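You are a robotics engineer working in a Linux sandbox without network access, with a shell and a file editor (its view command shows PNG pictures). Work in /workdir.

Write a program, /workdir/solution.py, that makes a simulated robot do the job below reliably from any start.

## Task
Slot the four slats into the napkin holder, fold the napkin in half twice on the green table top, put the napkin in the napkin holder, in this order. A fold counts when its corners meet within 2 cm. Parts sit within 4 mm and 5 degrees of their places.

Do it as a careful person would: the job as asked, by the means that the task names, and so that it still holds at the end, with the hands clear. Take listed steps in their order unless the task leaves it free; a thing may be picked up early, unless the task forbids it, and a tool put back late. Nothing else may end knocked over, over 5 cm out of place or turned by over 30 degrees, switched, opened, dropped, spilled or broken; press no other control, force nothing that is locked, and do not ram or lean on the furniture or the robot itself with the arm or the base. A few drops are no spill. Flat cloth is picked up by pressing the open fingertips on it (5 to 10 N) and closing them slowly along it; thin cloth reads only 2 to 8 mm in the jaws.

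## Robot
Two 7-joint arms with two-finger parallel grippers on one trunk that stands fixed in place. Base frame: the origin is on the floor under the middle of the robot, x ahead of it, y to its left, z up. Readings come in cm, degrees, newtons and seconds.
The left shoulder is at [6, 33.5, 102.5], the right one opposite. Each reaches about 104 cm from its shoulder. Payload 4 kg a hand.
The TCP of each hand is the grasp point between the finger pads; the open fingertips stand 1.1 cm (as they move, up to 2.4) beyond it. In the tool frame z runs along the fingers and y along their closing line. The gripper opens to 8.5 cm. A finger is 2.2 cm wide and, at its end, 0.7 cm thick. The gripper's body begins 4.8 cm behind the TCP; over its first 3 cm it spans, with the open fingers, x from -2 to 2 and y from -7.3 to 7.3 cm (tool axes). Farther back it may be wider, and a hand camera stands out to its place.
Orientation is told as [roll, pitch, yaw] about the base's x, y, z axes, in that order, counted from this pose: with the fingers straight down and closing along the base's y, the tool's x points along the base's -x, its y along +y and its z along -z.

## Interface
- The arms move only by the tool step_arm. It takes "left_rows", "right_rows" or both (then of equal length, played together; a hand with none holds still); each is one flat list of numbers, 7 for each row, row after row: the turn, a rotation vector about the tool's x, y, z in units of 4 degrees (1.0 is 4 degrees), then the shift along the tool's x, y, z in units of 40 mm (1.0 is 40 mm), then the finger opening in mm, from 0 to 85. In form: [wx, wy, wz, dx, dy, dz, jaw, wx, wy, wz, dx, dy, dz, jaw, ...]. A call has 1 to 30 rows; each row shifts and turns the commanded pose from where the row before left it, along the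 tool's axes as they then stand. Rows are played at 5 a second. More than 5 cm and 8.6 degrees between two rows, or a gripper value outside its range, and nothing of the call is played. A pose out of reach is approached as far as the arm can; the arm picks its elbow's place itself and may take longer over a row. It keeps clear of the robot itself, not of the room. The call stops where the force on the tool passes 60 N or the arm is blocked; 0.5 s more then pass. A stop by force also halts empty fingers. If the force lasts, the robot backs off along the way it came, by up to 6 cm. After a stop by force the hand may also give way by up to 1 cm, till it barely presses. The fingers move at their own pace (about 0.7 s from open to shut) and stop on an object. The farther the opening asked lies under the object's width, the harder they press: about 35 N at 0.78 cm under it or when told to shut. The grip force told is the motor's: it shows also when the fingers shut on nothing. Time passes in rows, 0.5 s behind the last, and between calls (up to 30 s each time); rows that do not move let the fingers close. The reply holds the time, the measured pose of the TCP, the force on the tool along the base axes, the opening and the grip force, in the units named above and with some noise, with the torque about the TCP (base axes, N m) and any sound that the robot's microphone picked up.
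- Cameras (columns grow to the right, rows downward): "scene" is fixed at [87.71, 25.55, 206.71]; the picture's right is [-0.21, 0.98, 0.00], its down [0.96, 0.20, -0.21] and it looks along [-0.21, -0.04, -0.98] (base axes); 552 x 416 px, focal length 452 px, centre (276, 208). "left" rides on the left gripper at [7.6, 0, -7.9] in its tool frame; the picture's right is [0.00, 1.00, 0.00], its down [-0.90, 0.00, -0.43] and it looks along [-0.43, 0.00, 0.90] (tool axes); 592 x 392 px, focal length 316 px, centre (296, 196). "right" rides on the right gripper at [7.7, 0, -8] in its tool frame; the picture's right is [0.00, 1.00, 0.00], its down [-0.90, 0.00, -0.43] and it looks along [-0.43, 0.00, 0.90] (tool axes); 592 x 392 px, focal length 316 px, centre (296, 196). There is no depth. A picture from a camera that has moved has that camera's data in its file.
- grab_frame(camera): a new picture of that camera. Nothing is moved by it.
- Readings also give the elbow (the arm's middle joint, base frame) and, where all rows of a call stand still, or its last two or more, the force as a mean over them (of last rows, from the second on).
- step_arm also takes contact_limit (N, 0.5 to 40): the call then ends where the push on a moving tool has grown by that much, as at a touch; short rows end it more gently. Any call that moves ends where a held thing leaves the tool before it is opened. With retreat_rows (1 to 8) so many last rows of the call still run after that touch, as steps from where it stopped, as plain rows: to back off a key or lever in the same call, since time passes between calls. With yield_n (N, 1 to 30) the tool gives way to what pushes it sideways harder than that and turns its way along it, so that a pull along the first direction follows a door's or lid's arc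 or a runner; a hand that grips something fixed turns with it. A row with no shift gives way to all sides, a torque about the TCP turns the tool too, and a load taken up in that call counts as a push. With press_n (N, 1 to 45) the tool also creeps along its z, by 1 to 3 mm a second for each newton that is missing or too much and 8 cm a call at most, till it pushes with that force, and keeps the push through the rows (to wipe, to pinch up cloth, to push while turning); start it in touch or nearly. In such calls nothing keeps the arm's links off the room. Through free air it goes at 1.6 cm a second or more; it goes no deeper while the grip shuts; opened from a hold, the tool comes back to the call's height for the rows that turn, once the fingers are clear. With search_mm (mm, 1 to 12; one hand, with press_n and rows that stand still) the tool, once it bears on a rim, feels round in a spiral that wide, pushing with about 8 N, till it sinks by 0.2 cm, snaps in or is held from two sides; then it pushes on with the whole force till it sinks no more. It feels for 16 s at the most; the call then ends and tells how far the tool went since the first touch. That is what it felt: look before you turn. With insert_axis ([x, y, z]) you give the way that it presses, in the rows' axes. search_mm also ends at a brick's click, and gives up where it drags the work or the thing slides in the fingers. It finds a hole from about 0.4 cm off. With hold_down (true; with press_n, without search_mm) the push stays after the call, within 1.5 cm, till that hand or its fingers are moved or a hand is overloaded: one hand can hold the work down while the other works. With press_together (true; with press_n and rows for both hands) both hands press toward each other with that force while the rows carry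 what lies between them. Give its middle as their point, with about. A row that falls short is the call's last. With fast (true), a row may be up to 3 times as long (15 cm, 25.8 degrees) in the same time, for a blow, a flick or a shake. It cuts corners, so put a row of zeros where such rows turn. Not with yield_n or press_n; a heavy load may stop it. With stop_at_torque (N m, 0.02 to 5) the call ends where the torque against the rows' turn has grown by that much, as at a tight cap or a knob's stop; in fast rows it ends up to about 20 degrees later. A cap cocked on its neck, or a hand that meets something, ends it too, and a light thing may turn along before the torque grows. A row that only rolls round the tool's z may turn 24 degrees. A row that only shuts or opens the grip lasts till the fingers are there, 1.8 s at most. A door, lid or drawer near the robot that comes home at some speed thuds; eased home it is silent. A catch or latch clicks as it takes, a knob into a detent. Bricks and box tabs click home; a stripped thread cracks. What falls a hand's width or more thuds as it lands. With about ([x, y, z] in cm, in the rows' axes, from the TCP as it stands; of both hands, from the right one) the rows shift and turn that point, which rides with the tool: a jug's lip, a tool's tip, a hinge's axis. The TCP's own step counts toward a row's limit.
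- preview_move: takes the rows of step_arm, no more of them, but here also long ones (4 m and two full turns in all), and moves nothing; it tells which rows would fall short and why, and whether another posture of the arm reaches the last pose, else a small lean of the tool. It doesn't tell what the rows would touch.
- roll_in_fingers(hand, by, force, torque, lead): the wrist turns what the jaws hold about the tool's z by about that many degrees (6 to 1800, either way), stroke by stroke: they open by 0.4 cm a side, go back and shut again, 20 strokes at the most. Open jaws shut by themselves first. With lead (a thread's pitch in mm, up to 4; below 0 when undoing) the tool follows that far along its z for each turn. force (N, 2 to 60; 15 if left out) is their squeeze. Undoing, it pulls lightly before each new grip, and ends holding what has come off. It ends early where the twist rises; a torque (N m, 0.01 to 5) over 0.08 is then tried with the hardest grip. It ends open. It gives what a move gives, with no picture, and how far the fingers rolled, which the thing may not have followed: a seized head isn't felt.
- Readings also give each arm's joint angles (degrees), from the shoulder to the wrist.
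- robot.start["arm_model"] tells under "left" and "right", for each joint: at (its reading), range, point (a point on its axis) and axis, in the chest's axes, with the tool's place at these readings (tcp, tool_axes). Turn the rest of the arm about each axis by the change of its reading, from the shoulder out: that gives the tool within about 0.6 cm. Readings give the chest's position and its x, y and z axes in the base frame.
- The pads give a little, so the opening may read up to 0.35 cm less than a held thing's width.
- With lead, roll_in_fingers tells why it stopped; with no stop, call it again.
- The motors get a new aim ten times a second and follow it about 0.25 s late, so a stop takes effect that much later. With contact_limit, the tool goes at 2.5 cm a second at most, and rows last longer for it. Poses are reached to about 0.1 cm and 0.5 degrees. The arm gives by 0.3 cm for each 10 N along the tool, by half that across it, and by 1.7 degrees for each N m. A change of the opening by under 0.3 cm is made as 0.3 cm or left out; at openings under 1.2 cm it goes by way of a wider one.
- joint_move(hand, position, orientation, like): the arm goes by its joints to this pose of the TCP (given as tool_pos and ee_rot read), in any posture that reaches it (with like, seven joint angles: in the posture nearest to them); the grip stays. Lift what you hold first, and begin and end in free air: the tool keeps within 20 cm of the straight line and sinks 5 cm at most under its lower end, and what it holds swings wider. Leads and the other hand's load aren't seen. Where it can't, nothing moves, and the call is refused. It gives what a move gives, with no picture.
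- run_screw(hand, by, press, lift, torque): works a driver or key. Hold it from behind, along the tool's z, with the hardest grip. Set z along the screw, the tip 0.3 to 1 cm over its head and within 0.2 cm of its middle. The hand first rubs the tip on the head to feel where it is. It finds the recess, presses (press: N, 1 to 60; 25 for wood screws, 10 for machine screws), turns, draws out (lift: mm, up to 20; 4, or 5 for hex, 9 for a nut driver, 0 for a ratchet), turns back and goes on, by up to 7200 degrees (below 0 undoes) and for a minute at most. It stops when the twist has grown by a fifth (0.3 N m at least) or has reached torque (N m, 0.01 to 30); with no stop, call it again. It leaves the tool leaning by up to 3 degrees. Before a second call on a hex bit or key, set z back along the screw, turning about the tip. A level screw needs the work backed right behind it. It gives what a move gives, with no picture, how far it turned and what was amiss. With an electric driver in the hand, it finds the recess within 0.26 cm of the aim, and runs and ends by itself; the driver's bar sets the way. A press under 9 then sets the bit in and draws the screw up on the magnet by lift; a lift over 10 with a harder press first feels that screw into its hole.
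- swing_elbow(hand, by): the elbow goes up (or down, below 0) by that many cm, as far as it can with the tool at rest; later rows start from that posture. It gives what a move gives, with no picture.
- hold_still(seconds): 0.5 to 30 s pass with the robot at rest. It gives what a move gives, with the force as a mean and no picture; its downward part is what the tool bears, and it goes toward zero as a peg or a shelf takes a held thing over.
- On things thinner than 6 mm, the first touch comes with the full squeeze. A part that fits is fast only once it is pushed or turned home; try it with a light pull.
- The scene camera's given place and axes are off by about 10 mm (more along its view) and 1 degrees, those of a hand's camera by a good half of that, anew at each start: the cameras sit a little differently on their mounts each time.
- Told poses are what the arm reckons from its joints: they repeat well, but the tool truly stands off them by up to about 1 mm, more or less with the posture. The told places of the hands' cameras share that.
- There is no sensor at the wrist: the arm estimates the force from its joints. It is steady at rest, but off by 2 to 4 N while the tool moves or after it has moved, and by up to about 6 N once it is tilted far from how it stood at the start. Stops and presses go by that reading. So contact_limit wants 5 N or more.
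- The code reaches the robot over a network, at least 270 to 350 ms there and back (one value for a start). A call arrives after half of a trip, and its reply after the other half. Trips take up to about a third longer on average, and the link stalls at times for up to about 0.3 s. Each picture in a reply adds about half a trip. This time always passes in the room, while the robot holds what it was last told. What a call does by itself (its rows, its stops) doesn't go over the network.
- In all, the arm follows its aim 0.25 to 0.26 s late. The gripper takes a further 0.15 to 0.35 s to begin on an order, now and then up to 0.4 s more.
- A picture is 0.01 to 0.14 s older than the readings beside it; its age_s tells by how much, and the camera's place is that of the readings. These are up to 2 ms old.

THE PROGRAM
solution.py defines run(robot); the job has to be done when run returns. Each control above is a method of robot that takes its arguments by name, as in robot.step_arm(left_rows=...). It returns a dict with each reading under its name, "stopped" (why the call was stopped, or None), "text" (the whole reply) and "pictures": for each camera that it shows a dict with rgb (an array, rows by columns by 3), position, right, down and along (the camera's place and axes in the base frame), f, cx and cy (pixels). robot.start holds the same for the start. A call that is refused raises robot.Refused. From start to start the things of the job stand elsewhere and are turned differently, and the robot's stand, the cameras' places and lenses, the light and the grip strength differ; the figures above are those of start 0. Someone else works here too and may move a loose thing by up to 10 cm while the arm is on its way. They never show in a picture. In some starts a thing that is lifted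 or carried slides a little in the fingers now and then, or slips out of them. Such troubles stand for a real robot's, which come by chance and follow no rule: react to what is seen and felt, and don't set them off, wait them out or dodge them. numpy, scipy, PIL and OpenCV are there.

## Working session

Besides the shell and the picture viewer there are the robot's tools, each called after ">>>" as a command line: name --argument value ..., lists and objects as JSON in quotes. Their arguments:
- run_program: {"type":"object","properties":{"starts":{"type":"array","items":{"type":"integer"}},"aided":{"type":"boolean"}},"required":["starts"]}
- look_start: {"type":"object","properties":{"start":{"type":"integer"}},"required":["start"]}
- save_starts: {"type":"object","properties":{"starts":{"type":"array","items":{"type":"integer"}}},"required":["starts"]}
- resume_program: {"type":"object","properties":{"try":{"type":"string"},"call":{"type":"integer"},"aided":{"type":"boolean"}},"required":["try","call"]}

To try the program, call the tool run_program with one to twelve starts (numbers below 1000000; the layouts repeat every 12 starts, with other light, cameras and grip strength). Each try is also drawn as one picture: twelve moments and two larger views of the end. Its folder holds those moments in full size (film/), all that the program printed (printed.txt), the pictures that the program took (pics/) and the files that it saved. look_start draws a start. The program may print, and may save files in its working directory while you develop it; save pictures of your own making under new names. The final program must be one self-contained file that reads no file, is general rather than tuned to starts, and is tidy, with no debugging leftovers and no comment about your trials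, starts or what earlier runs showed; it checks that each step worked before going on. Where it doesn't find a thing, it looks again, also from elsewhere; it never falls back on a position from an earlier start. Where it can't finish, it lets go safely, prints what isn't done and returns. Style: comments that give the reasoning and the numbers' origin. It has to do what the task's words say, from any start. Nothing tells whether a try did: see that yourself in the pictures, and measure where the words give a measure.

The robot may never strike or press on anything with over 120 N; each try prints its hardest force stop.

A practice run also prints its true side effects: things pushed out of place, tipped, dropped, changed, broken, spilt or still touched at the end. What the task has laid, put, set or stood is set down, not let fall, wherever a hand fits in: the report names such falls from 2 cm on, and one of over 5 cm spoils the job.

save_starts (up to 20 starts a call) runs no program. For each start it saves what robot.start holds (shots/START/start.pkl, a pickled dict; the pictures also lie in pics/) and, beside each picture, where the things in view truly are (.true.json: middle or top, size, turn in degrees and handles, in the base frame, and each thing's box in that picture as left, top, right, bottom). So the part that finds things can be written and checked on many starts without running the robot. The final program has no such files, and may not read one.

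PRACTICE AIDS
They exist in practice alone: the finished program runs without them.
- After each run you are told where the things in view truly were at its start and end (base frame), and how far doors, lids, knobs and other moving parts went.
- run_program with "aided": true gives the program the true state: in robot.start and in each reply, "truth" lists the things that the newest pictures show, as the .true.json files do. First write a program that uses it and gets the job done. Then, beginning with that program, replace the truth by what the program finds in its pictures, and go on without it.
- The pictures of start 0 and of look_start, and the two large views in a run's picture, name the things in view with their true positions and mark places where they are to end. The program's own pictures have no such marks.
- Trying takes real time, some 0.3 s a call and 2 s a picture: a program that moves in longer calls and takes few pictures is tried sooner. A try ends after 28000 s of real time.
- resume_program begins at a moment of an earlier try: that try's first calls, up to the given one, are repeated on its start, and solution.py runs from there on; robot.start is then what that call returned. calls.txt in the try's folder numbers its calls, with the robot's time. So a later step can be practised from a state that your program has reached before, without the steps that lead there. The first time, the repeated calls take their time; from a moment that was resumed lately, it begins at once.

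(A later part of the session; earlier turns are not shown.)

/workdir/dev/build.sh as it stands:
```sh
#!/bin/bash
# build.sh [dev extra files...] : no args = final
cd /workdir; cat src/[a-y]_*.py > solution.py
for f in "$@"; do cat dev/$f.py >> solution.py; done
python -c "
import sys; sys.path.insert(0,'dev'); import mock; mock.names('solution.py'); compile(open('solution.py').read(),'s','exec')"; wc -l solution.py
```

```bash
cd /workdir; dev/build.sh; awk 'length>120' solution.py | wc -l; sed -n 1,420p solution.py
```

```text
1795 solution.py
0
"""Slot four slats into the napkin holder, fold the napkin twice, lay it in the holder."""
import itertools
import math
import re
from typing import NamedTuple

import cv2
import numpy as np
from scipy.spatial.transform import Rotation

HANDS = ("left", "right")
OTHER = {"left": "right", "right": "left"}
SIDE = {"left": 1, "right": -1}
UP = np.array([0.0, 0.0, 1.0])


class Mishap(Exception):
    """A step did not work; the program looks again and goes on from what it sees."""


class GiveUp(Exception):
    """The job cannot be finished."""


# ---------------------------------------------------------------- geometry

def unit(azimuth):
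    a = math.radians(azimuth)
    return np.array([math.cos(a), math.sin(a), 0.0])


def azimuth_of(v):
    return math.degrees(math.atan2(v[1], v[0]))


def wrap(angle, period=360.0):
    return (angle + period / 2) % period - period / 2


def apart(a, b):
    """Distance seen from above."""
    return np.linalg.norm((np.asarray(a) - b)[..., :2], axis=-1)


def turn_by(rotvec):
    return cv2.Rodrigues(np.radians(np.array(rotvec, float)))[0]


def turn_z(angle):
    return turn_by([0.0, 0.0, angle])


def join_axes(heading, lean_x=0.0, lean_y=0.0):
    """Tool axes with x towards the heading and the fingers leaning from straight down towards (lean_x, lean_y)."""
    return turn_by([lean_y, -lean_x, 0.0]) @ turn_z(heading) @ np.diag([1.0, -1.0, -1.0])


def split_axes(axes):
    """The inverse of join_axes."""
    d = axes[:, 2]
    lean = d[:2] / max(np.hypot(*d[:2]), 1e-9) * math.degrees(math.acos(np.clip(-d[2], -1, 1)))
    return np.r_[azimuth_of((turn_by([lean[1], -lean[0], 0]).T @ axes)[:, 0]), lean]


def tip_reach(opening):
    """How far the fingertips stand beyond the TCP: they swing on 5.75 cm links, from 1.1 (open) to 2.4 (shut)."""
    return math.sqrt(5.75 ** 2 - (opening / 2 - 0.55) ** 2) - 3.3


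def gripper_points(opening):
    """Points on the outside of fingers, body and camera, in the tool's frame, for judging clearance."""
    y, tip = opening / 2, tip_reach(opening)
    profile = [(1.1, y, tip), (1.1, y + 0.75, tip), (1.1, y + 0.75, tip - 1.2), (1.1, y + 1.35, tip - 1.9),
               (1.35, y + 1.35, tip - 3.3), (1.35, y + 3.1, tip - 4.7), (2.0, 7.0, -6.0), (3.8, 4.0, -7.8)]
    rim = np.vstack([np.linspace(a, b, 4) for a, b in zip(profile, profile[1:])])
    camera = np.mgrid[6:9.1:1.5, -4.5:4.6:1.5, -6.5:-6].reshape(3, -1).T
    return np.vstack([rim * [x, side, 1] for x in (-1, 0, 1) for side in (-1, 1)] + [camera])


# ---------------------------------------------------------------- arms

class Arms:
    """Turns tool poses (place, axes[, opening in cm]) into rows, and tells which poses are in reach."""
    UPPER_ARM, FOREARM, HAND = 42.08, 31.43, 30.95  # lengths between the joints of the arm model

    def __init__(self, robot):
        self.robot = robot
        self.reading = robot.start
        chest = np.array(robot.start["chest position"], float)
        self.shoulder = {h: chest + [6.0, SIDE[h] * 33.5, 0.0] for h in HANDS}
        self.jaw = {h: float(np.clip(robot.start[h + "_width"], 0, 8.5)) for h in HANDS}

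    def call(self, control, **arguments):
        try:
            self.reading = getattr(self.robot, control)(**arguments)
        except self.robot.Refused as reason:
            raise Mishap(f"the robot refused a move: {reason}") from None

    def pose(self, hand):
        turn = Rotation.from_euler("xyz", self.reading[hand + "_ee_rot"], degrees=True).as_matrix()
        return np.array(self.reading[hand + "_tool_pos"], float), turn @ np.diag([-1.0, 1.0, -1.0])

    def width(self, hand):
        return self.reading[hand + "_width"]

    def holds(self, hand):
        """Whether the shut fingers have something rigid between them."""
        return self.jaw[hand] == 0 and self.width(hand) > 0.45

    def posture(self, hand, place, axes):
        """Shoulder-to-wrist distance, the three wrist angles and the arm's azimuth, with the elbow up."""
        d = axes[:, 2]
        span = place - self.HAND * d - self.shoulder[hand]
        stretch = np.linalg.norm(span)
        cosine = (stretch ** 2 + self.FOREARM ** 2 - self.UPPER_ARM ** 2) / (2 * stretch * self.FOREARM)
        slope = math.asin(span[2] / stretch) - math.acos(max(-1.0, min(1.0, cosine)))
        azimuth = azimuth_of(span)
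        forearm = unit(azimuth) * math.cos(slope) + UP * math.sin(slope)
        under = unit(azimuth) * math.sin(slope) - UP * math.cos(slope)
        bend = math.degrees(math.acos(max(-1.0, min(1.0, forearm @ d))))
        twist = math.degrees(math.atan2(unit(azimuth + 90) @ d, under @ d))
        roll = math.degrees(math.atan2(forearm @ axes[:, 1], forearm @ axes[:, 0]))
        return stretch, bend, twist, roll, azimuth

    def margin(self, hand, place, axes, *_):
        """Room left to the nearest limit, roughly in cm; a nearly straight wrist counts as one, as it is singular."""
        stretch, bend, twist, roll, _ = self.posture(hand, place, axes)
        return min(73.4 - stretch, stretch - 26, (116 - bend) / 3, (bend - 18) / 3, (135 - abs(twist)) / 8,
                   (170 - abs(roll)) / 5)

    def angles(self, hand, place, axes):
        """Heading and lean, the heading unwound so that the last joint stays within its range on the way."""
        angles = split_axes(axes)
        *_, roll, azimuth = self.posture(hand, place, axes)
        angles[0] = azimuth + roll + wrap(angles[0] - azimuth - roll)
        return angles

    def between(self, hand, start, goal, share):
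        a, b = self.angles(hand, *start[:2]), self.angles(hand, *goal[:2])
        return start[0] + (goal[0] - start[0]) * share, join_axes(*(a + (b - a) * share))

    def rows(self, ways, step):
        """Rows of at most `step` cm and 8 degrees that take the hands through their poses together."""
        state = {h: (*self.pose(h), self.jaw[h]) for h in ways}
        rows = {h: [] for h in ways}
        for k in range(max(map(len, ways.values()))):
            goals = {h: (*way[min(k, len(way) - 1)], state[h][2])[:3] for h, way in ways.items()}
            count = 1
            for h, goal in goals.items():
                change = self.angles(h, *goal[:2]) - self.angles(h, *state[h][:2])
                count = max(count, math.ceil(np.linalg.norm(goal[0] - state[h][0]) / step - 0.02),
                            math.ceil((abs(change[0]) + np.hypot(*change[1:])) / 8 - 0.02))
            for h, goal in goals.items():
                poses = [self.between(h, state[h], goal, i / count) for i in range(count + 1)]
                for (place, axes), (next_place, next_axes) in zip(poses, poses[1:]):
                    turn = Rotation.from_matrix(axes.T @ next_axes).as_rotvec(degrees=True)
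                    rows[h].append([*turn / 4, *(next_place - place) @ axes / 4, goal[2] * 10])
            state = goals
        return rows

    def play(self, rows, **options):
        """Returns whether all rows were played to their end."""
        first = 0
        while first < len(next(iter(rows.values()))):
            part = {h: r[first:first + 30] for h, r in rows.items()}
            flat = {h + "_rows": [float(x) for row in r for x in row] for h, r in part.items()}
            self.call("step_arm", **flat, **options)
            self.jaw.update({h: r[-1][6] / 10 for h, r in part.items()})
            lost = re.search(r"row (\d+).*left the tool", self.reading["text"])
            if lost and all(r[int(lost[1]) - 1][6] > 0 for r in part.values()):
                first += int(lost[1])  # open fingers that only rested on the cloth have lost nothing
                continue
            if lost:
                self.settle(1.0)  # the fingers are still closing on nothing
            if self.reading["stopped"] or "out of reach" in self.reading["text"]:
                return False
            first += 30
        return True

    def follow(self, ways, step=4.0, **options):
        if min(self.margin(h, *pose) for h, way in ways.items() for pose in way) < -2:
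            raise Mishap("a pose lies out of reach")
        return self.play(self.rows(ways, step), **options)

    def move(self, hand, *way, step=4.0, **options):
        return self.follow({hand: way}, step, **options)

    def grip(self, hands, *openings, **options):
        return self.play({h: [[0.0] * 6 + [w * 10] for w in openings] for h in hands}, **options)

    def settle(self, seconds=0.5):
        self.call("hold_still", seconds=seconds)

    def reset_posture(self, hand):
        """Rows let the elbow drift, and can even take the wrist through its straight position. In free air, this puts
        the arm back into the posture that `margin` reckons with."""
        _, bend, _, roll, azimuth = self.posture(hand, *self.pose(hand))
        joints = self.reading[hand + "_joint angles"]
        if joints[5] < 0:
            self.call("joint_move", hand=hand, position=self.reading[hand + "_tool_pos"],
                      orientation=self.reading[hand + "_ee_rot"], like=[-azimuth, 25.0, 0.0, 90.0, 0.0, bend, -roll])
        elif abs(joints[4]) > 20:
            self.call("swing_elbow", hand=hand, by=15)


# ---------------------------------------------------------------- pictures

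# The hand cameras' told place and axes (right, down, along) in the tool's frame.
CAMERA_PLACE = np.array([7.65, 0.0, -7.94])
CAMERA_AXES = np.array([[0, -0.9026, -0.4306], [1, 0, 0], [0, -0.4306, 0.9026]])
CUBE = np.array(list(itertools.product((-1.0, 1.0), repeat=3)))


def grow(mask, by):
    """Widens a mask by so many cells, or narrows it if `by` is negative."""
    disc = cv2.getStructuringElement(cv2.MORPH_ELLIPSE, (2 * abs(by) + 1,) * 2)
    return (cv2.dilate if by > 0 else cv2.erode)(mask.astype(np.uint8), disc) > 0


def patches(mask, least):
    """The connected patches of at least so many cells, the largest first."""
    count, labels, stats, _ = cv2.connectedComponentsWithStats(mask.astype(np.uint8), connectivity=4)
    return [labels == i for i in sorted(range(1, count), key=lambda i: -stats[i, 4]) if stats[i, 4] >= least]


def rectangle(points):
    """Middle, sides and turn (within 45 degrees) of the smallest rectangle round the points, seen from above."""
    middle, sides, turn = cv2.minAreaRect(points[:, :2].astype(np.float32))
    if round((turn - wrap(turn, 90)) / 90) % 2:
        sides = sides[::-1]
    return np.r_[middle, points[0, 2]], np.array(sides), wrap(turn, 90)


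def shades(rgb):
    """Each pixel's tint, as log(R/G) and log(G/B), which is free of shading; its brightness; its clipped channels."""
    smooth = cv2.GaussianBlur(rgb, (0, 0), 0.7) + 4
    return np.log(smooth[..., :2] / smooth[..., 1:]), smooth.max(2), smooth > 252


class Camera:
    """What has been learnt of one camera: how it truly sits on its mount, and how it renders the table."""

    def __init__(self, off_cm, off_degrees):
        self.fix = np.zeros(6)
        self.spread = np.repeat([off_cm, off_degrees], 3)
        self.green = None  # the table's tint
        self.gain = 1.0  # brings an underexposed camera up to the limits of brightness in View
        self.dazzled = False  # so overexposed that table, holder and the napkin's white look alike

    def learn(self, rgb):
        """The table is the commonest tint among the greenest pixels. Clipped pixels have lost theirs; if they take up
        much of the picture, the search starts from its usual tint and keeps off the floor's, which is redder."""
        self.gain = max(1.0, 130 / np.percentile(rgb.max(2), 80))
        tint, bright, clipped = shades(rgb * self.gain)
        self.dazzled = clipped[..., 1].mean() > 0.22
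        lit = tint[(bright > 60) & ~clipped.any(2) & (tint[..., 1] > 0.08)]
        greenness = lit[:, 1] - 3 * lit[:, 0]
        self.green = np.median(lit[greenness > np.percentile(greenness, 90)], axis=0)
        if self.dazzled:
            self.green, lit = [-0.02, 0.25], lit[lit[:, 0] < 0.04]
        for _ in range(3):
            near = lit[np.linalg.norm(lit - self.green, axis=1) < 0.07]
            self.green = np.median(np.vstack([self.green, near]), axis=0)


class View:
    """One picture, with its pixels sorted by colour."""

    def __init__(self, camera, picture):
        self.camera = camera
        self.told = (np.array(picture["position"], float),
                     np.array([picture["right"], picture["down"], picture["along"]], float).T)
        self.f, self.centre = picture["f"], np.array([picture["cx"], picture["cy"]]) - 0.5
        self.rgb = np.array(picture["rgb"], np.float32)
        self.size = np.array(self.rgb.shape[1::-1])
        if camera.green is None:
            camera.learn(self.rgb)
        self.rgb *= camera.gain
        tint, bright, clipped = shades(self.rgb)
        # Counted from the table's, the tints are free of the camera's cast. The limits lie midway between the table
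        # (0, 0), wood (0.35, 0.15), slats (0.8, -0.1) and blue (-0.2, -0.6); with a channel clipped, all are paler.
        a, b = np.moveaxis(tint - camera.green, 2, 0)
        self.red = ((a - 0.45 * b > 0.45) | clipped[..., 0] & (a > 0.15) & (b < -0.03)) & (bright > 25)
        pale = (bright > 232) & (a + b > np.where(clipped[..., 0], 0.04, 0.1)) & (b > -0.01)
        self.wood = (pale | (a > 0.16) & (b > 0.7 * a - 0.24)) & ~self.red & (bright > 45)
        self.blue = ((b < -0.38) & (a < 0.05) | clipped[..., 2] & (a < -0.12)) & (bright > 35)
        self.green = (np.abs(a) < 0.11) & (b > -0.09 + 0.7 * np.maximum(a, 0)) & ~pale & (bright > 35)
        self.burnt = clipped[..., 1] & (b < -0.06) & ~self.blue  # white with overexposure: table or napkin
        self.dark = (bright < 62) & ~self.red & ~self.green
        # The napkin's white has the tint of the robot's grey, but even in shadow 0.6 of the table's brightness.
        table = np.median(bright[self.green]) if self.green.any() else 255
        self.lit = bright > 0.6 * table
        self.cloth = (b < -0.11) & (a < 0.2) & self.lit | self.blue & (b < -0.45)

    def pose(self, fix=None):
        fix = self.camera.fix if fix is None else fix
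        place, axes = self.told
        return place + axes @ fix[:3], axes @ turn_by(fix[3:])

    def tool(self):
        """The pose of the tool that carried the camera."""
        axes = self.told[1] @ CAMERA_AXES.T
        return self.told[0] - axes @ CAMERA_PLACE, axes

    def project(self, points, fix=None):
        place, axes = self.pose(fix)
        local = (points - place) @ axes
        return self.centre + self.f * local[..., :2] / np.maximum(local[..., 2:], 0.5)

    def on_level(self, pixels, z):
        """Where the rays of these pixels meet the height z."""
        place, axes = self.pose()
        pixels = np.asarray(pixels, float)
        rays = np.concatenate([(pixels - self.centre) / self.f, np.ones(pixels.shape[:-1] + (1,))], -1) @ axes.T
        return place + rays * (z - place[2]) / np.minimum(rays[..., 2:], -0.05)

    def at(self, mask, pixels, outside=False):
        cell = np.rint(pixels).astype(int)
        inside = ((cell >= 0) & (cell < self.size)).all(-1)
        cell = np.clip(cell, 0, self.size - 1)
        return np.where(inside, mask[cell[..., 1], cell[..., 0]], outside)

    def shows(self, mask, points, outside=False):
        return self.at(mask, self.project(points), outside)

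    def span(self, z):
        """Pixels to a cm at that height, straight under the camera."""
        return self.f / (self.pose()[0][2] - z)

    def distance_to(self, mask, z):
        """Of each pixel from the mask's patches, in cm at that height."""
        return cv2.distanceTransform((~grow(grow(mask, -1), 1)).astype(np.uint8), cv2.DIST_L2, 5) / self.span(z)

    def glare(self, z):
        """Table that is burnt as white as the napkin, or is within a hand's width of such. The hem lies 0 or 1.4 cm
        past the last blue squares, so there it is put midway, with a little more for the squares' blur."""
        from_blue = self.distance_to(self.blue, z)
        return (self.distance_to(self.burnt & (from_blue > 2.8), z) < 8) & (from_blue > 0.9)

    def without_specks(self, mask, z):
        """Leaves out what is under 0.5 cm wide."""
        radius = int(0.25 * self.span(z))
        return grow(grow(mask, -radius), radius)

    def cover(self, things):
        """The pixels that these things take up."""
        mask = np.zeros(self.rgb.shape[:2], np.uint8)
        for thing in things:
            for middle, half in thing.boxes:
                corners = np.clip(self.project(thing.world(middle + CUBE * half)), -4000, 4000)
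                cv2.fillConvexPoly(mask, cv2.convexHull(np.rint(corners * 8).astype(np.int32)), 1, shift=3)
        return mask > 0

    def table_top(self):
        """The pixels of the table and of what lies on it: the hull of the large green patches."""
        green = patches(grow(self.green, -2), 1200)
        mask = np.zeros(self.rgb.shape[:2], np.uint8)
        if green:
            cv2.fillConvexPoly(mask, cv2.convexHull(np.argwhere(np.any(green, axis=0))[:, ::-1].astype(np.int32)), 1)
        return mask > 0


class Thing:
    """A rigid thing made of boxes, each a (middle, half sizes) in the thing's own frame."""
    boxes = ()

    def __init__(self, place, axes, boxes=None):
        self.place, self.axes = np.array(place, float), axes
        self.boxes = self.boxes if boxes is None else np.array(boxes, float)
        # Set by fit, for each view: how many points of the outline were found, and their share of those in view.
        self.found = self.support = None

    def world(self, points):
        return self.place + np.asarray(points) @ self.axes.T

    def local(self, points):
        return (points - self.place) @ self.axes

    def moved(self, change):
        return type(self)(self.world(change[:3]), self.axes @ turn_by(change[3:6]), self.boxes)

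    def distance(self, points):
        excess = np.abs(self.local(points)[..., None, :] - self.boxes[:, 0]) - self.boxes[:, 1]
        return (np.linalg.norm(np.maximum(excess, 0), axis=-1) + np.minimum(excess.max(-1), 0)).min(-1)

    def edges(self, eye):
        """(start, end, outward) of each edge between a face that the eye sees and one that it doesn't."""
        for middle, half in self.boxes:
            facing = np.array([eye - middle < -half, eye - middle > half])
            for (k, i, j), si, sj in itertools.product(((0, 1, 2), (1, 2, 0), (2, 0, 1)), (0, 1), (0, 1)):
                if facing[si, i] != facing[sj, j]:
                    out = np.zeros(3)
                    out[[i, j]] = 2 * si - 1, 2 * sj - 1
                    along = np.eye(3)[k] * (half[k] - 0.2)  # corners are blurred
                    yield middle + out * half - along, middle + out * half + along, out

    def outline(self, view):
        """Points of the silhouette, their pixels and the outward normals there."""
        rows = []
        for start, end, out in self.edges(self.local(view.pose()[0])):
            length = np.linalg.norm(end - start)
            points = np.linspace(start, end, max(4, int(length / 0.4)))
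            rows.append([points, points + 0.05 * (end - start) / length, points + 0.05 * out])
        points = np.concatenate(rows, axis=1)
        pixels, along, outward = view.project(self.world(points))
        normals = (along - pixels)[:, ::-1] * [1, -1]
        normals /= np.linalg.norm(normals, axis=1, keepdims=True) + 1e-9
        normals *= np.sign(((outward - pixels) * normals).sum(1))[:, None]
        keep = ((pixels > 5) & (pixels < view.size - 6)).all(1)
        if len(self.boxes) > 1:
            keep &= ~view.at(view.cover([self]), pixels + 2.5 * normals)
        return points[0, keep], pixels[keep], normals[keep]


class Slat(Thing):
    """Axes: along its length, through its faces, across its width. Sizes as measured in calibrated pictures."""
    boxes = np.array([([0, 0, 0], [9.65, 0.45, 2.0])])
    body = np.mgrid[-9.4:9.5:0.94, -0.25:0.3:0.5, -1.8:1.9:0.9].reshape(3, -1).T
    weight, shading = 0.2, 1
```

>>> run_program --starts '[300,301,302,303,304,305,306,307,308,309,310,311]'

```text
start 300: the program ran to its end; ended at 637 s after 266 calls; force stops 0; side effects: none; picture: runs/054_start300/film.png
truly, at the start (base frame, cm): napkin holder middle [66.6, -10.3, 76.1], turned -163.0 degrees; side slat middle [60.1, 56.7, 76.6], turned -126.0 degrees; side slat middle [62.8, 54.7, 76.6], turned -126.0 degrees; side slat middle [65.6, 52.7, 76.6], turned -126.0 degrees; side slat middle [68.3, 50.7, 76.6], turned -126.0 degrees; napkin middle [67.0, 25.1, 74.0], its own corners [[51.0, 42.4, 74.1], [50.0, 10.1, 74.1], [82.2, 8.5, 74.1], [83.2, 40.8, 74.1]], 100% lying open; green table top top [79.8, 25.0, 74.0], turned -90.0 degrees; napkin holder top [66.6, -10.3, 75.0], turned -163.0 degrees; slotted block middle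 [64.2, 53.7, 74.9], turned -126.0 degrees
truly, at the end (base frame, cm): napkin holder middle [66.3, -10.4, 76.1], turned -163.0 degrees; side slat middle [76.3, -7.5, 77.0], turned 107.0 degrees; side slat middle [63.4, -0.5, 77.0], turned -163.0 degrees; side slat middle [56.3, -13.5, 77.0], turned 107.0 degrees; side slat middle [69.2, -20.4, 77.0], turned -163.0 degrees; napkin middle [65.8, -11.2, 75.4], its own corners [[60.3, -20.3, 75.2], [60.4, -20.2, 75.3], [60.5, -20.7, 75.4], [60.2, -20.0, 75.1]], 27% lying open; green table top top [79.8, 25.0, 74.0], turned -90.0 degrees; napkin holder top [66.3, -10.4, 75.0], turned -163.0 degrees; blue cased muffin middle [48.3, -61.5, 77.1], turned -129.0 degrees; red cased muffin middle [48.3, -69.5, 77.1], turned 106.0 degrees; green cased muffin middle [56.3, -61.5, 77.1], turned 12.0 degrees; blue cased muffin middle [56.3, -69.5, 77.1], turned -113.0 degrees; green cased muffin middle [64.3, -61.5, 77.1], turned -160.0 degrees; slotted block middle [64.2, 53.7, 74.9], turned -126.0 degrees; muffin board middle [60.3, -69.5, 74.4], turned -90.0 degrees; red cased muffin middle [64.3, -69.5, 77.1], turned 90.0 degrees

start 301: the program ran to its end; ended at 766 s after 330 calls; force stops 0; side effects: none; picture: runs/054_start301/film.png
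truly, at the start (base frame, cm): napkin holder middle [68.3, -7.5, 76.1], turned 18.0 degrees; side slat middle [57.0, 60.3, 76.6], turned -104.0 degrees; side slat middle [60.3, 59.5, 76.6], turned -104.0 degrees; side slat middle [63.7, 58.7, 76.6], turned -104.0 degrees; side slat middle [67.0, 57.9, 76.6], turned -104.0 degrees; napkin middle [74.6, 28.7, 74.0], its own corners [[58.4, 45.8, 74.1], [57.7, 13.6, 74.1], [90.0, 12.2, 74.1], [90.7, 44.6, 74.1]], 100% lying open; green table top top [79.8, 30.0, 74.0], turned -90.0 degrees; napkin holder top [68.3, -7.5, 75.0], turned 18.0 degrees; slotted block middle [62.0, 59.1, 74.9], turned -104.0 degrees
truly, at the end (base frame, cm): napkin holder middle [68.2, -7.5, 76.1], turned 17.0 degrees; side slat middle [78.1, -4.3, 77.0], turned -73.0 degrees; side slat middle [65.0, 2.4, 77.0], turned 17.0 degrees; side slat middle [58.3, -10.6, 77.0], turned 107.0 degrees; side slat middle [71.4, -17.4, 77.0], turned 18.0 degrees; napkin middle [67.6, -7.7, 75.4], its own corners [[62.3, -17.1, 75.1], [62.6, -16.8, 75.2], [62.8, -17.5, 75.3], [62.4, -17.1, 75.1]], 27% lying open; green table top top [79.8, 30.0, 74.0], turned -90.0 degrees; napkin holder top [68.2, -7.5, 75.0], turned 17.0 degrees; blue cased muffin middle [48.3, -56.5, 77.1], turned -129.0 degrees; red cased muffin middle [48.3, -64.5, 77.1], turned 106.0 degrees; green cased muffin middle [56.3, -56.5, 77.1], turned 12.0 degrees; blue cased muffin middle [56.3, -64.5, 77.1], turned -113.0 degrees; green cased muffin middle [64.3, -56.5, 77.1], turned -160.0 degrees; muffin board middle [60.3, -64.5, 74.4], turned -90.0 degrees; slotted block middle [62.0, 59.1, 74.9], turned -104.0 degrees

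start 302: the program ran to its end; ended at 888 s after 386 calls; force stops 0; side effects: none; picture: runs/054_start302/film.png
truly, at the start (base frame, cm): napkin holder middle [67.8, -7.5, 76.1], turned 89.0 degrees; side slat middle [63.6, 58.1, 76.6], turned -122.0 degrees; side slat middle [66.5, 56.3, 76.6], turned -122.0 degrees; side slat middle [69.4, 54.5, 76.6], turned -122.0 degrees; side slat middle [72.3, 52.7, 76.6], turned -122.0 degrees; napkin middle [76.3, 25.7, 74.0], its own corners [[60.7, 43.4, 74.1], [58.9, 11.1, 74.1], [91.1, 8.7, 74.1], [92.9, 41.0, 74.1]], 100% lying open; green table top top [79.8, 25.0, 74.0], turned -90.0 degrees; napkin holder top [67.8, -7.5, 75.0], turned 89.0 degrees; slotted block middle [68.0, 55.4, 74.9], turned -122.0 degrees
truly, at the end (base frame, cm): napkin holder middle [67.8, -7.5, 76.1], turned 88.0 degrees; side slat middle [68.1, 2.9, 77.0], turned 178.0 degrees; side slat middle [57.4, -7.3, 77.0], turned 88.0 degrees; side slat middle [67.5, -17.9, 77.0], turned 178.0 degrees; side slat middle [78.2, -7.7, 77.0], turned -92.0 degrees; napkin middle [66.9, -7.4, 75.4], its own corners [[58.8, -14.7, 75.2], [59.3, -14.6, 75.3], [59.3, -15.0, 75.3], [59.0, -14.1, 75.1]], 27% lying open; green table top top [79.8, 25.0, 74.0], turned -90.0 degrees; napkin holder top [67.8, -7.5, 75.0], turned 88.0 degrees; blue cased muffin middle [48.3, -61.5, 77.1], turned -129.0 degrees; muffin board middle [60.3, -69.5, 74.4], turned -90.0 degrees; slotted block middle [67.9, 55.5, 74.9], turned -122.0 degrees

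start 303: the program ran to its end; ended at 694 s after 293 calls; force stops 0; side effects: none; picture: runs/054_start303/film.png
truly, at the start (base frame, cm): napkin holder middle [73.1, -8.2, 76.1], turned 153.0 degrees; side slat middle [64.3, 61.3, 76.6], turned -123.0 degrees; side slat middle [67.1, 59.5, 76.6], turned -123.0 degrees; side slat middle [70.0, 57.6, 76.6], turned -123.0 degrees; side slat middle [72.9, 55.8, 76.6], turned -123.0 degrees; napkin middle [70.3, 25.0, 74.0], its own corners [[53.8, 41.9, 74.1], [53.6, 9.5, 74.1], [85.9, 8.7, 74.1], [86.1, 41.0, 74.1]], 100% lying open; green table top top [79.8, 25.0, 74.0], turned -90.0 degrees; napkin holder top [73.1, -8.2, 75.0], turned 153.0 degrees; slotted block middle [68.6, 58.6, 74.9], turned -123.0 degrees
truly, at the end (base frame, cm): napkin holder middle [73.1, -8.3, 76.1], turned 151.0 degrees; side slat middle [64.0, -3.3, 77.0], turned 61.0 degrees; side slat middle [68.2, -17.4, 77.0], turned 151.0 degrees; side slat middle [78.2, 0.8, 77.0], turned 151.0 degrees; side slat middle [82.2, -13.4, 77.0], turned -119.0 degrees; napkin middle [72.7, -8.2, 75.4], its own corners [[62.0, -11.1, 75.1], [62.3, -11.3, 75.4], [62.8, -11.6, 75.5], [62.7, -10.6, 75.1]], 27% lying open; green table top top [79.8, 25.0, 74.0], turned -90.0 degrees; napkin holder top [73.1, -8.3, 75.0], turned 151.0 degrees; blue cased muffin middle [48.3, -61.5, 77.1], turned -129.0 degrees; red cased muffin middle [48.3, -69.5, 77.1], turned 106.0 degrees; green cased muffin middle [56.3, -61.5, 77.1], turned 12.0 degrees; blue cased muffin middle [56.3, -69.5, 77.1], turned -113.0 degrees; green cased muffin middle [64.3, -61.5, 77.1], turned -160.0 degrees; muffin board middle [60.3, -69.5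, 74.4], turned -90.0 degrees; red cased muffin middle [64.3, -69.5, 77.1], turned 90.0 degrees; slotted block middle [68.5, 58.6, 74.9], turned -123.0 degrees

start 304: the program ran to its end; ended at 883 s after 373 calls; force stops 0; side effects: none; picture: runs/054_start304/film.png
truly, at the start (base frame, cm): napkin holder middle [71.3, -13.0, 76.1], turned -146.0 degrees; side slat middle [58.3, 53.5, 76.6], turned -100.0 degrees; side slat middle [61.7, 52.9, 76.6], turned -100.0 degrees; side slat middle [65.0, 52.3, 76.6], turned -100.0 degrees; side slat middle [68.4, 51.7, 76.6], turned -100.0 degrees; napkin middle [74.4, 24.7, 74.0], its own corners [[56.8, 40.4, 74.1], [58.9, 8.2, 74.1], [91.1, 9.6, 74.1], [89.1, 41.8, 74.1]], 100% lying open; green table top top [79.8, 25.0, 74.0], turned -90.0 degrees; napkin holder top [71.3, -13.0, 75.0], turned -146.0 degrees; slotted block middle [63.3, 52.6, 74.9], turned -100.0 degrees
truly, at the end (base frame, cm): napkin holder middle [70.8, -12.9, 76.1], turned -145.0 degrees; side slat middle [79.4, -7.0, 77.0], turned -55.0 degrees; side slat middle [64.9, -4.4, 77.0], turned 35.0 degrees; side slat middle [62.3, -18.8, 77.0], turned 125.0 degrees; side slat middle [76.8, -21.4, 77.0], turned -145.0 degrees; napkin middle [70.5, -12.6, 75.4], its own corners [[60.3, -9.7, 75.1], [59.9, -10.1, 75.2], [59.6, -10.2, 75.3], [60.8, -9.5, 75.1]], 28% lying open; green table top top [79.8, 25.0, 74.0], turned -90.0 degrees; napkin holder top [70.8, -12.9, 75.0], turned -145.0 degrees; blue cased muffin middle [48.3, -61.5, 77.1], turned -129.0 degrees; red cased muffin middle [48.3, -69.5, 77.1], turned 106.0 degrees; green cased muffin middle [56.3, -61.5, 77.1], turned 12.0 degrees; blue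 cased muffin middle [56.3, -69.5, 77.1], turned -113.0 degrees; green cased muffin middle [64.3, -61.5, 77.1], turned -160.0 degrees; slotted block middle [63.3, 52.6, 74.9], turned -101.0 degrees; muffin board middle [60.3, -69.5, 74.4], turned -90.0 degrees; red cased muffin middle [64.3, -69.5, 77.1], turned 90.0 degrees

start 305: the program ran to its end; ended at 625 s after 267 calls; force stops 0; side effects: none; picture: runs/054_start305/film.png
truly, at the start (base frame, cm): napkin holder middle [64.1, -9.2, 76.1], turned 2.0 degrees; side slat middle [57.2, 52.9, 76.6], turned -73.0 degrees; side slat middle [60.4, 53.9, 76.6], turned -73.0 degrees; side slat middle [63.7, 54.9, 76.6], turned -73.0 degrees; side slat middle [66.9, 55.9, 76.6], turned -73.0 degrees; napkin middle [70.3, 25.0, 74.0], its own corners [[53.8, 41.9, 74.1], [53.6, 9.5, 74.1], [85.9, 8.7, 74.1], [86.1, 41.0, 74.1]], 100% lying open; green table top top [79.8, 25.0, 74.0], turned -90.0 degrees; napkin holder top [64.1, -9.2, 75.0], turned 2.0 degrees; slotted block middle [62.1, 54.4, 74.9], turned -73.0 degrees
truly, at the end (base frame, cm): napkin holder middle [64.0, -9.1, 76.1], turned 2.0 degrees; side slat middle [63.6, 1.3, 77.0], turned -178.0 degrees; side slat middle [53.6, -9.5, 77.0], turned 92.0 degrees; side slat middle [64.4, -19.5, 77.0], turned -177.0 degrees; side slat middle [74.4, -8.6, 77.0], turned 92.0 degrees; napkin middle [63.1, -9.4, 75.4], its own corners [[55.6, -17.0, 75.2], [56.0, -17.0, 75.3], [55.9, -17.5, 75.4], [55.8, -16.8, 75.1]], 28% lying open; green table top top [79.8, 25.0, 74.0], turned -90.0 degrees; napkin holder top [64.0, -9.1, 75.0], turned 2.0 degrees; blue cased muffin middle [48.3, -61.5, 77.1], turned -129.0 degrees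; red cased muffin middle [48.3, -69.5, 77.1], turned 106.0 degrees; green cased muffin middle [56.3, -61.5, 77.1], turned 12.0 degrees; blue cased muffin middle [56.3, -69.5, 77.1], turned -113.0 degrees; slotted block middle [62.0, 54.4, 74.9], turned -73.0 degrees; green cased muffin middle [64.3, -61.5, 77.1], turned -160.0 degrees; muffin board middle [60.3, -69.5, 74.4], turned -90.0 degrees; red cased muffin middle [64.3, -69.5, 77.1], turned 90.0 degrees

start 306: the program ran to its end; ended at 695 s after 303 calls; force stops 0; side effects: none; picture: runs/054_start306/film.png
truly, at the start (base frame, cm): napkin holder middle [70.8, -8.5, 76.1], turned 118.0 degrees; side slat middle [59.0, 52.8, 76.6], turned -70.0 degrees; side slat middle [62.2, 54.0, 76.6], turned -70.0 degrees; side slat middle [65.4, 55.1, 76.6], turned -70.0 degrees; side slat middle [68.6, 56.3, 76.6], turned -70.0 degrees; napkin middle [70.3, 24.9, 74.0], its own corners [[53.8, 41.9, 74.1], [53.6, 9.5, 74.1], [85.9, 8.6, 74.1], [86.2, 41.0, 74.1]], 100% lying open; green table top top [79.8, 25.0, 74.0], turned -90.0 degrees; napkin holder top [70.8, -8.5, 75.0], turned 118.0 degrees; slotted block middle [63.8, 54.5, 74.9], turned -70.0 degrees
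truly, at the end (base frame, cm): napkin holder middle [70.4, -8.4, 76.1], turned 118.0 degrees; side slat middle [79.6, -3.6, 77.0], turned 117.0 degrees; side slat middle [65.6, 0.8, 77.0], turned -152.0 degrees; side slat middle [61.2, -13.3, 77.0], turned 118.0 degrees; side slat middle [75.2, -17.6, 77.0], turned -152.0 degrees; napkin middle [70.1, -9.0, 75.4], its own corners [[66.7, -19.6, 75.1], [66.4, -18.7, 75.2], [66.7, -19.1, 75.3], [66.3, -19.0, 75.1]], 27% lying open; green table top top [79.8, 25.0, 74.0], turned -90.0 degrees; napkin holder top [70.4, -8.4, 75.0], turned 118.0 degrees; blue cased muffin middle [48.3, -61.5, 77.1], turned -129.0 degrees; red cased muffin middle [48.3, -69.5, 77.1], turned 106.0 degrees; green cased muffin middle [56.3, -61.5, 77.1], turned 12.0 degrees; blue cased muffin middle [56.3, -69.5, 77.1], turned -113.0 degrees; green cased muffin middle [64.3, -61.5, 77.1], turned -160.0 degrees; slotted block middle [63.9, 54.6, 74.9], turned -70.0 degrees; muffin board middle [60.3, -69.5, 74.4], turned -90.0 degrees; red cased muffin middle [64.3, -69.5, 77.1], turned 90.0 degrees

start 307: the program ran to its end; ended at 1438 s after 628 calls; force stops 0; side effects: none; picture: runs/054_start307/film.png
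truly, at the start (base frame, cm): napkin holder middle [74.6, -11.8, 76.1], turned 75.0 degrees; side slat middle [63.4, 54.5, 76.6], turned -97.0 degrees; side slat middle [66.8, 54.1, 76.6], turned -97.0 degrees; side slat middle [70.2, 53.7, 76.6], turned -97.0 degrees; side slat middle [73.6, 53.3, 76.6], turned -97.0 degrees; napkin middle [67.2, 26.1, 74.0], its own corners [[51.0, 43.2, 74.1], [50.3, 11.0, 74.1], [82.6, 9.6, 74.1], [83.3, 42.0, 74.1]], 100% lying open; green table top top [79.8, 25.0, 74.0], turned -90.0 degrees; napkin holder top [74.6, -11.8, 75.0], turned 75.0 degrees; slotted block middle [68.5, 53.9, 74.9], turned -97.0 degrees
truly, at the end (base frame, cm): napkin holder middle [74.4, -11.9, 76.1], turned 74.0 degrees; side slat middle [77.2, -1.9, 77.0], turned -16.0 degrees; side slat middle [71.7, -21.9, 77.0], turned -15.0 degrees; side slat middle [64.4, -9.1, 77.0], turned 74.0 degrees; side slat middle [84.5, -14.7, 77.0], turned -106.0 degrees; napkin middle [73.9, -11.7, 75.4], its own corners [[64.1, -16.7, 75.1], [64.6, -16.6, 75.4], [64.5, -16.9, 75.5], [64.4, -16.5, 75.1]], 27% lying open; green table top top [79.8, 25.0, 74.0], turned -90.0 degrees; napkin holder top [74.4, -11.9, 75.0], turned 74.0 degrees; blue cased muffin middle [48.3, -61.5, 77.1], turned -129.0 degrees; red cased muffin middle [48.3, -69.5, 77.1], turned 106.0 degrees; green cased muffin middle [56.3, -61.5, 77.1], turned 12.0 degrees; blue cased muffin middle [56.3, -69.5, 77.1], turned -113.0 degrees; green cased muffin middle [64.3, -61.5, 77.1], turned -160.0 degrees; muffin board middle [60.3, -69.5, 74.4], turned -90.0 degrees; red cased muffin middle [64.3, -69.5, 77.1], turned 90.0 degrees; slotted block middle [68.5, 53.9, 74.9], turned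 -97.0 degrees

start 308: the program ran to its end; ended at 608 s after 264 calls; force stops 0; side effects: none; picture: runs/054_start308/film.png
truly, at the start (base frame, cm): napkin holder middle [66.6, -6.0, 76.1], turned -89.0 degrees; side slat middle [64.2, 56.7, 76.6], turned -113.0 degrees; side slat middle [67.4, 55.3, 76.6], turned -113.0 degrees; side slat middle [70.5, 54.0, 76.6], turned -113.0 degrees; side slat middle [73.6, 52.7, 76.6], turned -113.0 degrees; napkin middle [74.4, 24.8, 74.0], its own corners [[57.2, 40.8, 74.1], [58.5, 8.6, 74.1], [90.8, 9.3, 74.1], [89.4, 41.5, 74.1]], 100% lying open; green table top top [79.8, 25.0, 74.0], turned -90.0 degrees; napkin holder top [66.6, -6.0, 75.0], turned -89.0 degrees; slotted block middle [68.9, 54.7, 74.9], turned -113.0 degrees
truly, at the end (base frame, cm): napkin holder middle [66.4, -5.7, 76.1], turned -89.0 degrees; side slat middle [66.2, 4.7, 77.0], turned -179.0 degrees; side slat middle [56.0, -6.0, 77.0], turned 91.0 degrees; side slat middle [66.6, -16.1, 77.0], turned -179.0 degrees; side slat middle [76.8, -5.4, 77.0], turned 91.0 degrees; napkin middle [65.7, -6.0, 75.4], its own corners [[58.1, -13.8, 75.1], [58.3, -13.5, 75.3], [58.4, -14.1, 75.3], [58.1, -13.2, 75.1]], 26% lying open; green table top top [79.8, 25.0, 74.0], turned -90.0 degrees; napkin holder top [66.4, -5.7, 75.0], turned -89.0 degrees; blue cased muffin middle [48.3, -61.5, 77.1], turned -129.0 degrees; muffin board middle [60.3, -69.5, 74.4], turned -90.0 degrees; slotted block middle [68.9, 54.7, 74.9], turned -113.0 degrees

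start 309: the program ran to its end; ended at 1700 s after 736 calls; force stops 0; side effects: none; picture: runs/054_start309/film.png
truly, at the start (base frame, cm): napkin holder middle [72.5, -11.8, 76.1], turned -162.0 degrees; side slat middle [57.8, 57.2, 76.6], turned -74.0 degrees; side slat middle [61.1, 58.1, 76.6], turned -74.0 degrees; side slat middle [64.4, 59.1, 76.6], turned -74.0 degrees; side slat middle [67.6, 60.0, 76.6], turned -74.0 degrees; napkin middle [70.3, 25.0, 74.0], its own corners [[53.8, 41.9, 74.1], [53.6, 9.5, 74.1], [85.9, 8.7, 74.1], [86.1, 41.0, 74.1]], 100% lying open; green table top top [79.8, 25.0, 74.0], turned -90.0 degrees; napkin holder top [72.5, -11.8, 75.0], turned -162.0 degrees; slotted block middle [62.7, 58.6, 74.9], turned -74.0 degrees
truly, at the end (base frame, cm): napkin holder middle [70.9, -11.2, 76.1], turned -159.0 degrees; side slat middle [67.2, -1.5, 77.0], turned -159.0 degrees; side slat middle [61.2, -14.9, 77.0], turned 111.0 degrees; side slat middle [80.6, -7.4, 77.0], turned 111.0 degrees; side slat middle [74.7, -20.9, 77.0], turned -159.0 degrees; napkin middle [70.1, -12.3, 75.4], its own corners [[66.2, -22.3, 75.1], [65.2, -21.5, 75.2], [65.4, -21.8, 75.2], [66.0, -22.1, 75.1]], 27% lying open; green table top top [79.8, 25.0, 74.0], turned -90.0 degrees; napkin holder top [70.9, -11.2, 75.0], turned -159.0 degrees; blue cased muffin middle [48.3, -61.5, 77.1], turned -129.0 degrees; red cased muffin middle [48.3, -69.5, 77.1], turned 106.0 degrees; green cased muffin middle [56.3, -61.5, 77.1], turned 12.0 degrees; blue cased muffin middle [56.3, -69.5, 77.1], turned -113.0 degrees; slotted block middle [62.7, 58.6, 74.9], turned -74.0 degrees; green cased muffin middle [64.3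, -61.5, 77.1], turned -160.0 degrees; muffin board middle [60.3, -69.5, 74.4], turned -90.0 degrees

start 310: the program ran to its end; ended at 288 s after 130 calls; force stops 0; side effects: none; picture: runs/054_start310/film.png
truly, at the start (base frame, cm): napkin holder middle [71.2, -7.2, 76.1], turned 72.0 degrees; side slat middle [60.5, 61.6, 76.6], turned -117.0 degrees; side slat middle [63.5, 60.0, 76.6], turned -117.0 degrees; side slat middle [66.5, 58.4, 76.6], turned -117.0 degrees; side slat middle [69.6, 56.9, 76.6], turned -117.0 degrees; napkin middle [73.5, 23.1, 74.0], its own corners [[57.3, 40.2, 74.1], [56.6, 7.9, 74.1], [88.9, 6.6, 74.1], [89.5, 38.9, 74.1]], 100% lying open; green table top top [79.8, 25.0, 74.0], turned -90.0 degrees; napkin holder top [71.2, -7.2, 75.0], turned 72.0 degrees; slotted block middle [65.0, 59.2, 74.9], turned -117.0 degrees
truly, at the end (base frame, cm): napkin holder middle [71.2, -7.2, 76.1], turned 72.0 degrees; side slat middle [60.5, 61.6, 76.6], turned -117.0 degrees; side slat middle [63.5, 60.0, 76.6], turned -117.0 degrees; side slat middle [66.5, 58.4, 76.6], turned -117.0 degrees; side slat middle [69.6, 56.9, 76.6], turned -117.0 degrees; napkin middle [73.5, 23.1, 74.0], its own corners [[57.3, 40.2, 74.1], [56.6, 7.9, 74.1], [88.9, 6.6, 74.1], [89.5, 38.9, 74.1]], 100% lying open; green table top top [79.8, 25.0, 74.0], turned -90.0 degrees; napkin holder top [71.2, -7.2, 75.0], turned 72.0 degrees; blue cased muffin middle [48.3, -61.5, 77.1], turned -129.0 degrees; red cased muffin middle [48.3, -69.5, 77.1], turned 106.0 degrees; green cased muffin middle [56.3, -61.5, 77.1], turned 12.0 degrees; blue cased muffin middle [56.3, -69.5, 77.1], turned -113.0 degrees; green cased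 muffin middle [64.3, -61.5, 77.1], turned -160.0 degrees; muffin board middle [60.3, -69.5, 74.4], turned -90.0 degrees; slotted block middle [65.0, 59.2, 74.9], turned -117.0 degrees; red cased muffin middle [64.3, -69.5, 77.1], turned 90.0 degrees
Not done (the pictures of the holder do not agree): 4 of the 4 slats, 2 of the 2 folds, and putting the napkin in the holder.

start 311: the program ran to its end; ended at 838 s after 355 calls; force stops 0; side effects: none; picture: runs/054_start311/film.png
truly, at the start (base frame, cm): napkin holder middle [69.6, -6.3, 76.1], turned -95.0 degrees; side slat middle [59.1, 57.8, 76.6], turned -88.0 degrees; side slat middle [62.5, 57.9, 76.6], turned -88.0 degrees; side slat middle [65.9, 58.0, 76.6], turned -88.0 degrees; side slat middle [69.3, 58.2, 76.6], turned -88.0 degrees; napkin middle [70.3, 24.9, 74.0], its own corners [[53.8, 41.9, 74.1], [53.6, 9.5, 74.1], [85.9, 8.6, 74.1], [86.2, 41.0, 74.1]], 100% lying open; green table top top [79.8, 25.0, 74.0], turned -90.0 degrees; napkin holder top [69.6, -6.3, 75.0], turned -95.0 degrees; slotted block middle [64.2, 58.0, 74.9], turned -88.0 degrees
truly, at the end (base frame, cm): napkin holder middle [69.1, -6.3, 76.1], turned -96.0 degrees; side slat middle [70.3, 4.0, 77.0], turned 174.0 degrees; side slat middle [58.8, -5.3, 77.0], turned 84.0 degrees; side slat middle [68.1, -16.7, 77.0], turned 174.0 degrees; side slat middle [79.5, -7.4, 77.0], turned -96.0 degrees; napkin middle [68.2, -6.4, 75.4], its own corners [[59.7, -13.1, 75.2], [60.0, -12.9, 75.3], [59.9, -13.6, 75.3], [59.8, -12.6, 75.1]], 26% lying open; green table top top [79.8, 25.0, 74.0], turned -90.0 degrees; napkin holder top [69.1, -6.3, 75.0], turned -96.0 degrees; blue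 cased muffin middle [48.3, -61.5, 77.1], turned -129.0 degrees; green cased muffin middle [56.3, -61.5, 77.1], turned 12.0 degrees; green cased muffin middle [64.3, -61.5, 77.1], turned -160.0 degrees; slotted block middle [64.2, 58.0, 74.9], turned -88.0 degrees; muffin board middle [60.3, -69.5, 74.4], turned -90.0 degrees; blue cased muffin middle [72.3, -61.5, 77.1], turned -176.0 degrees
```

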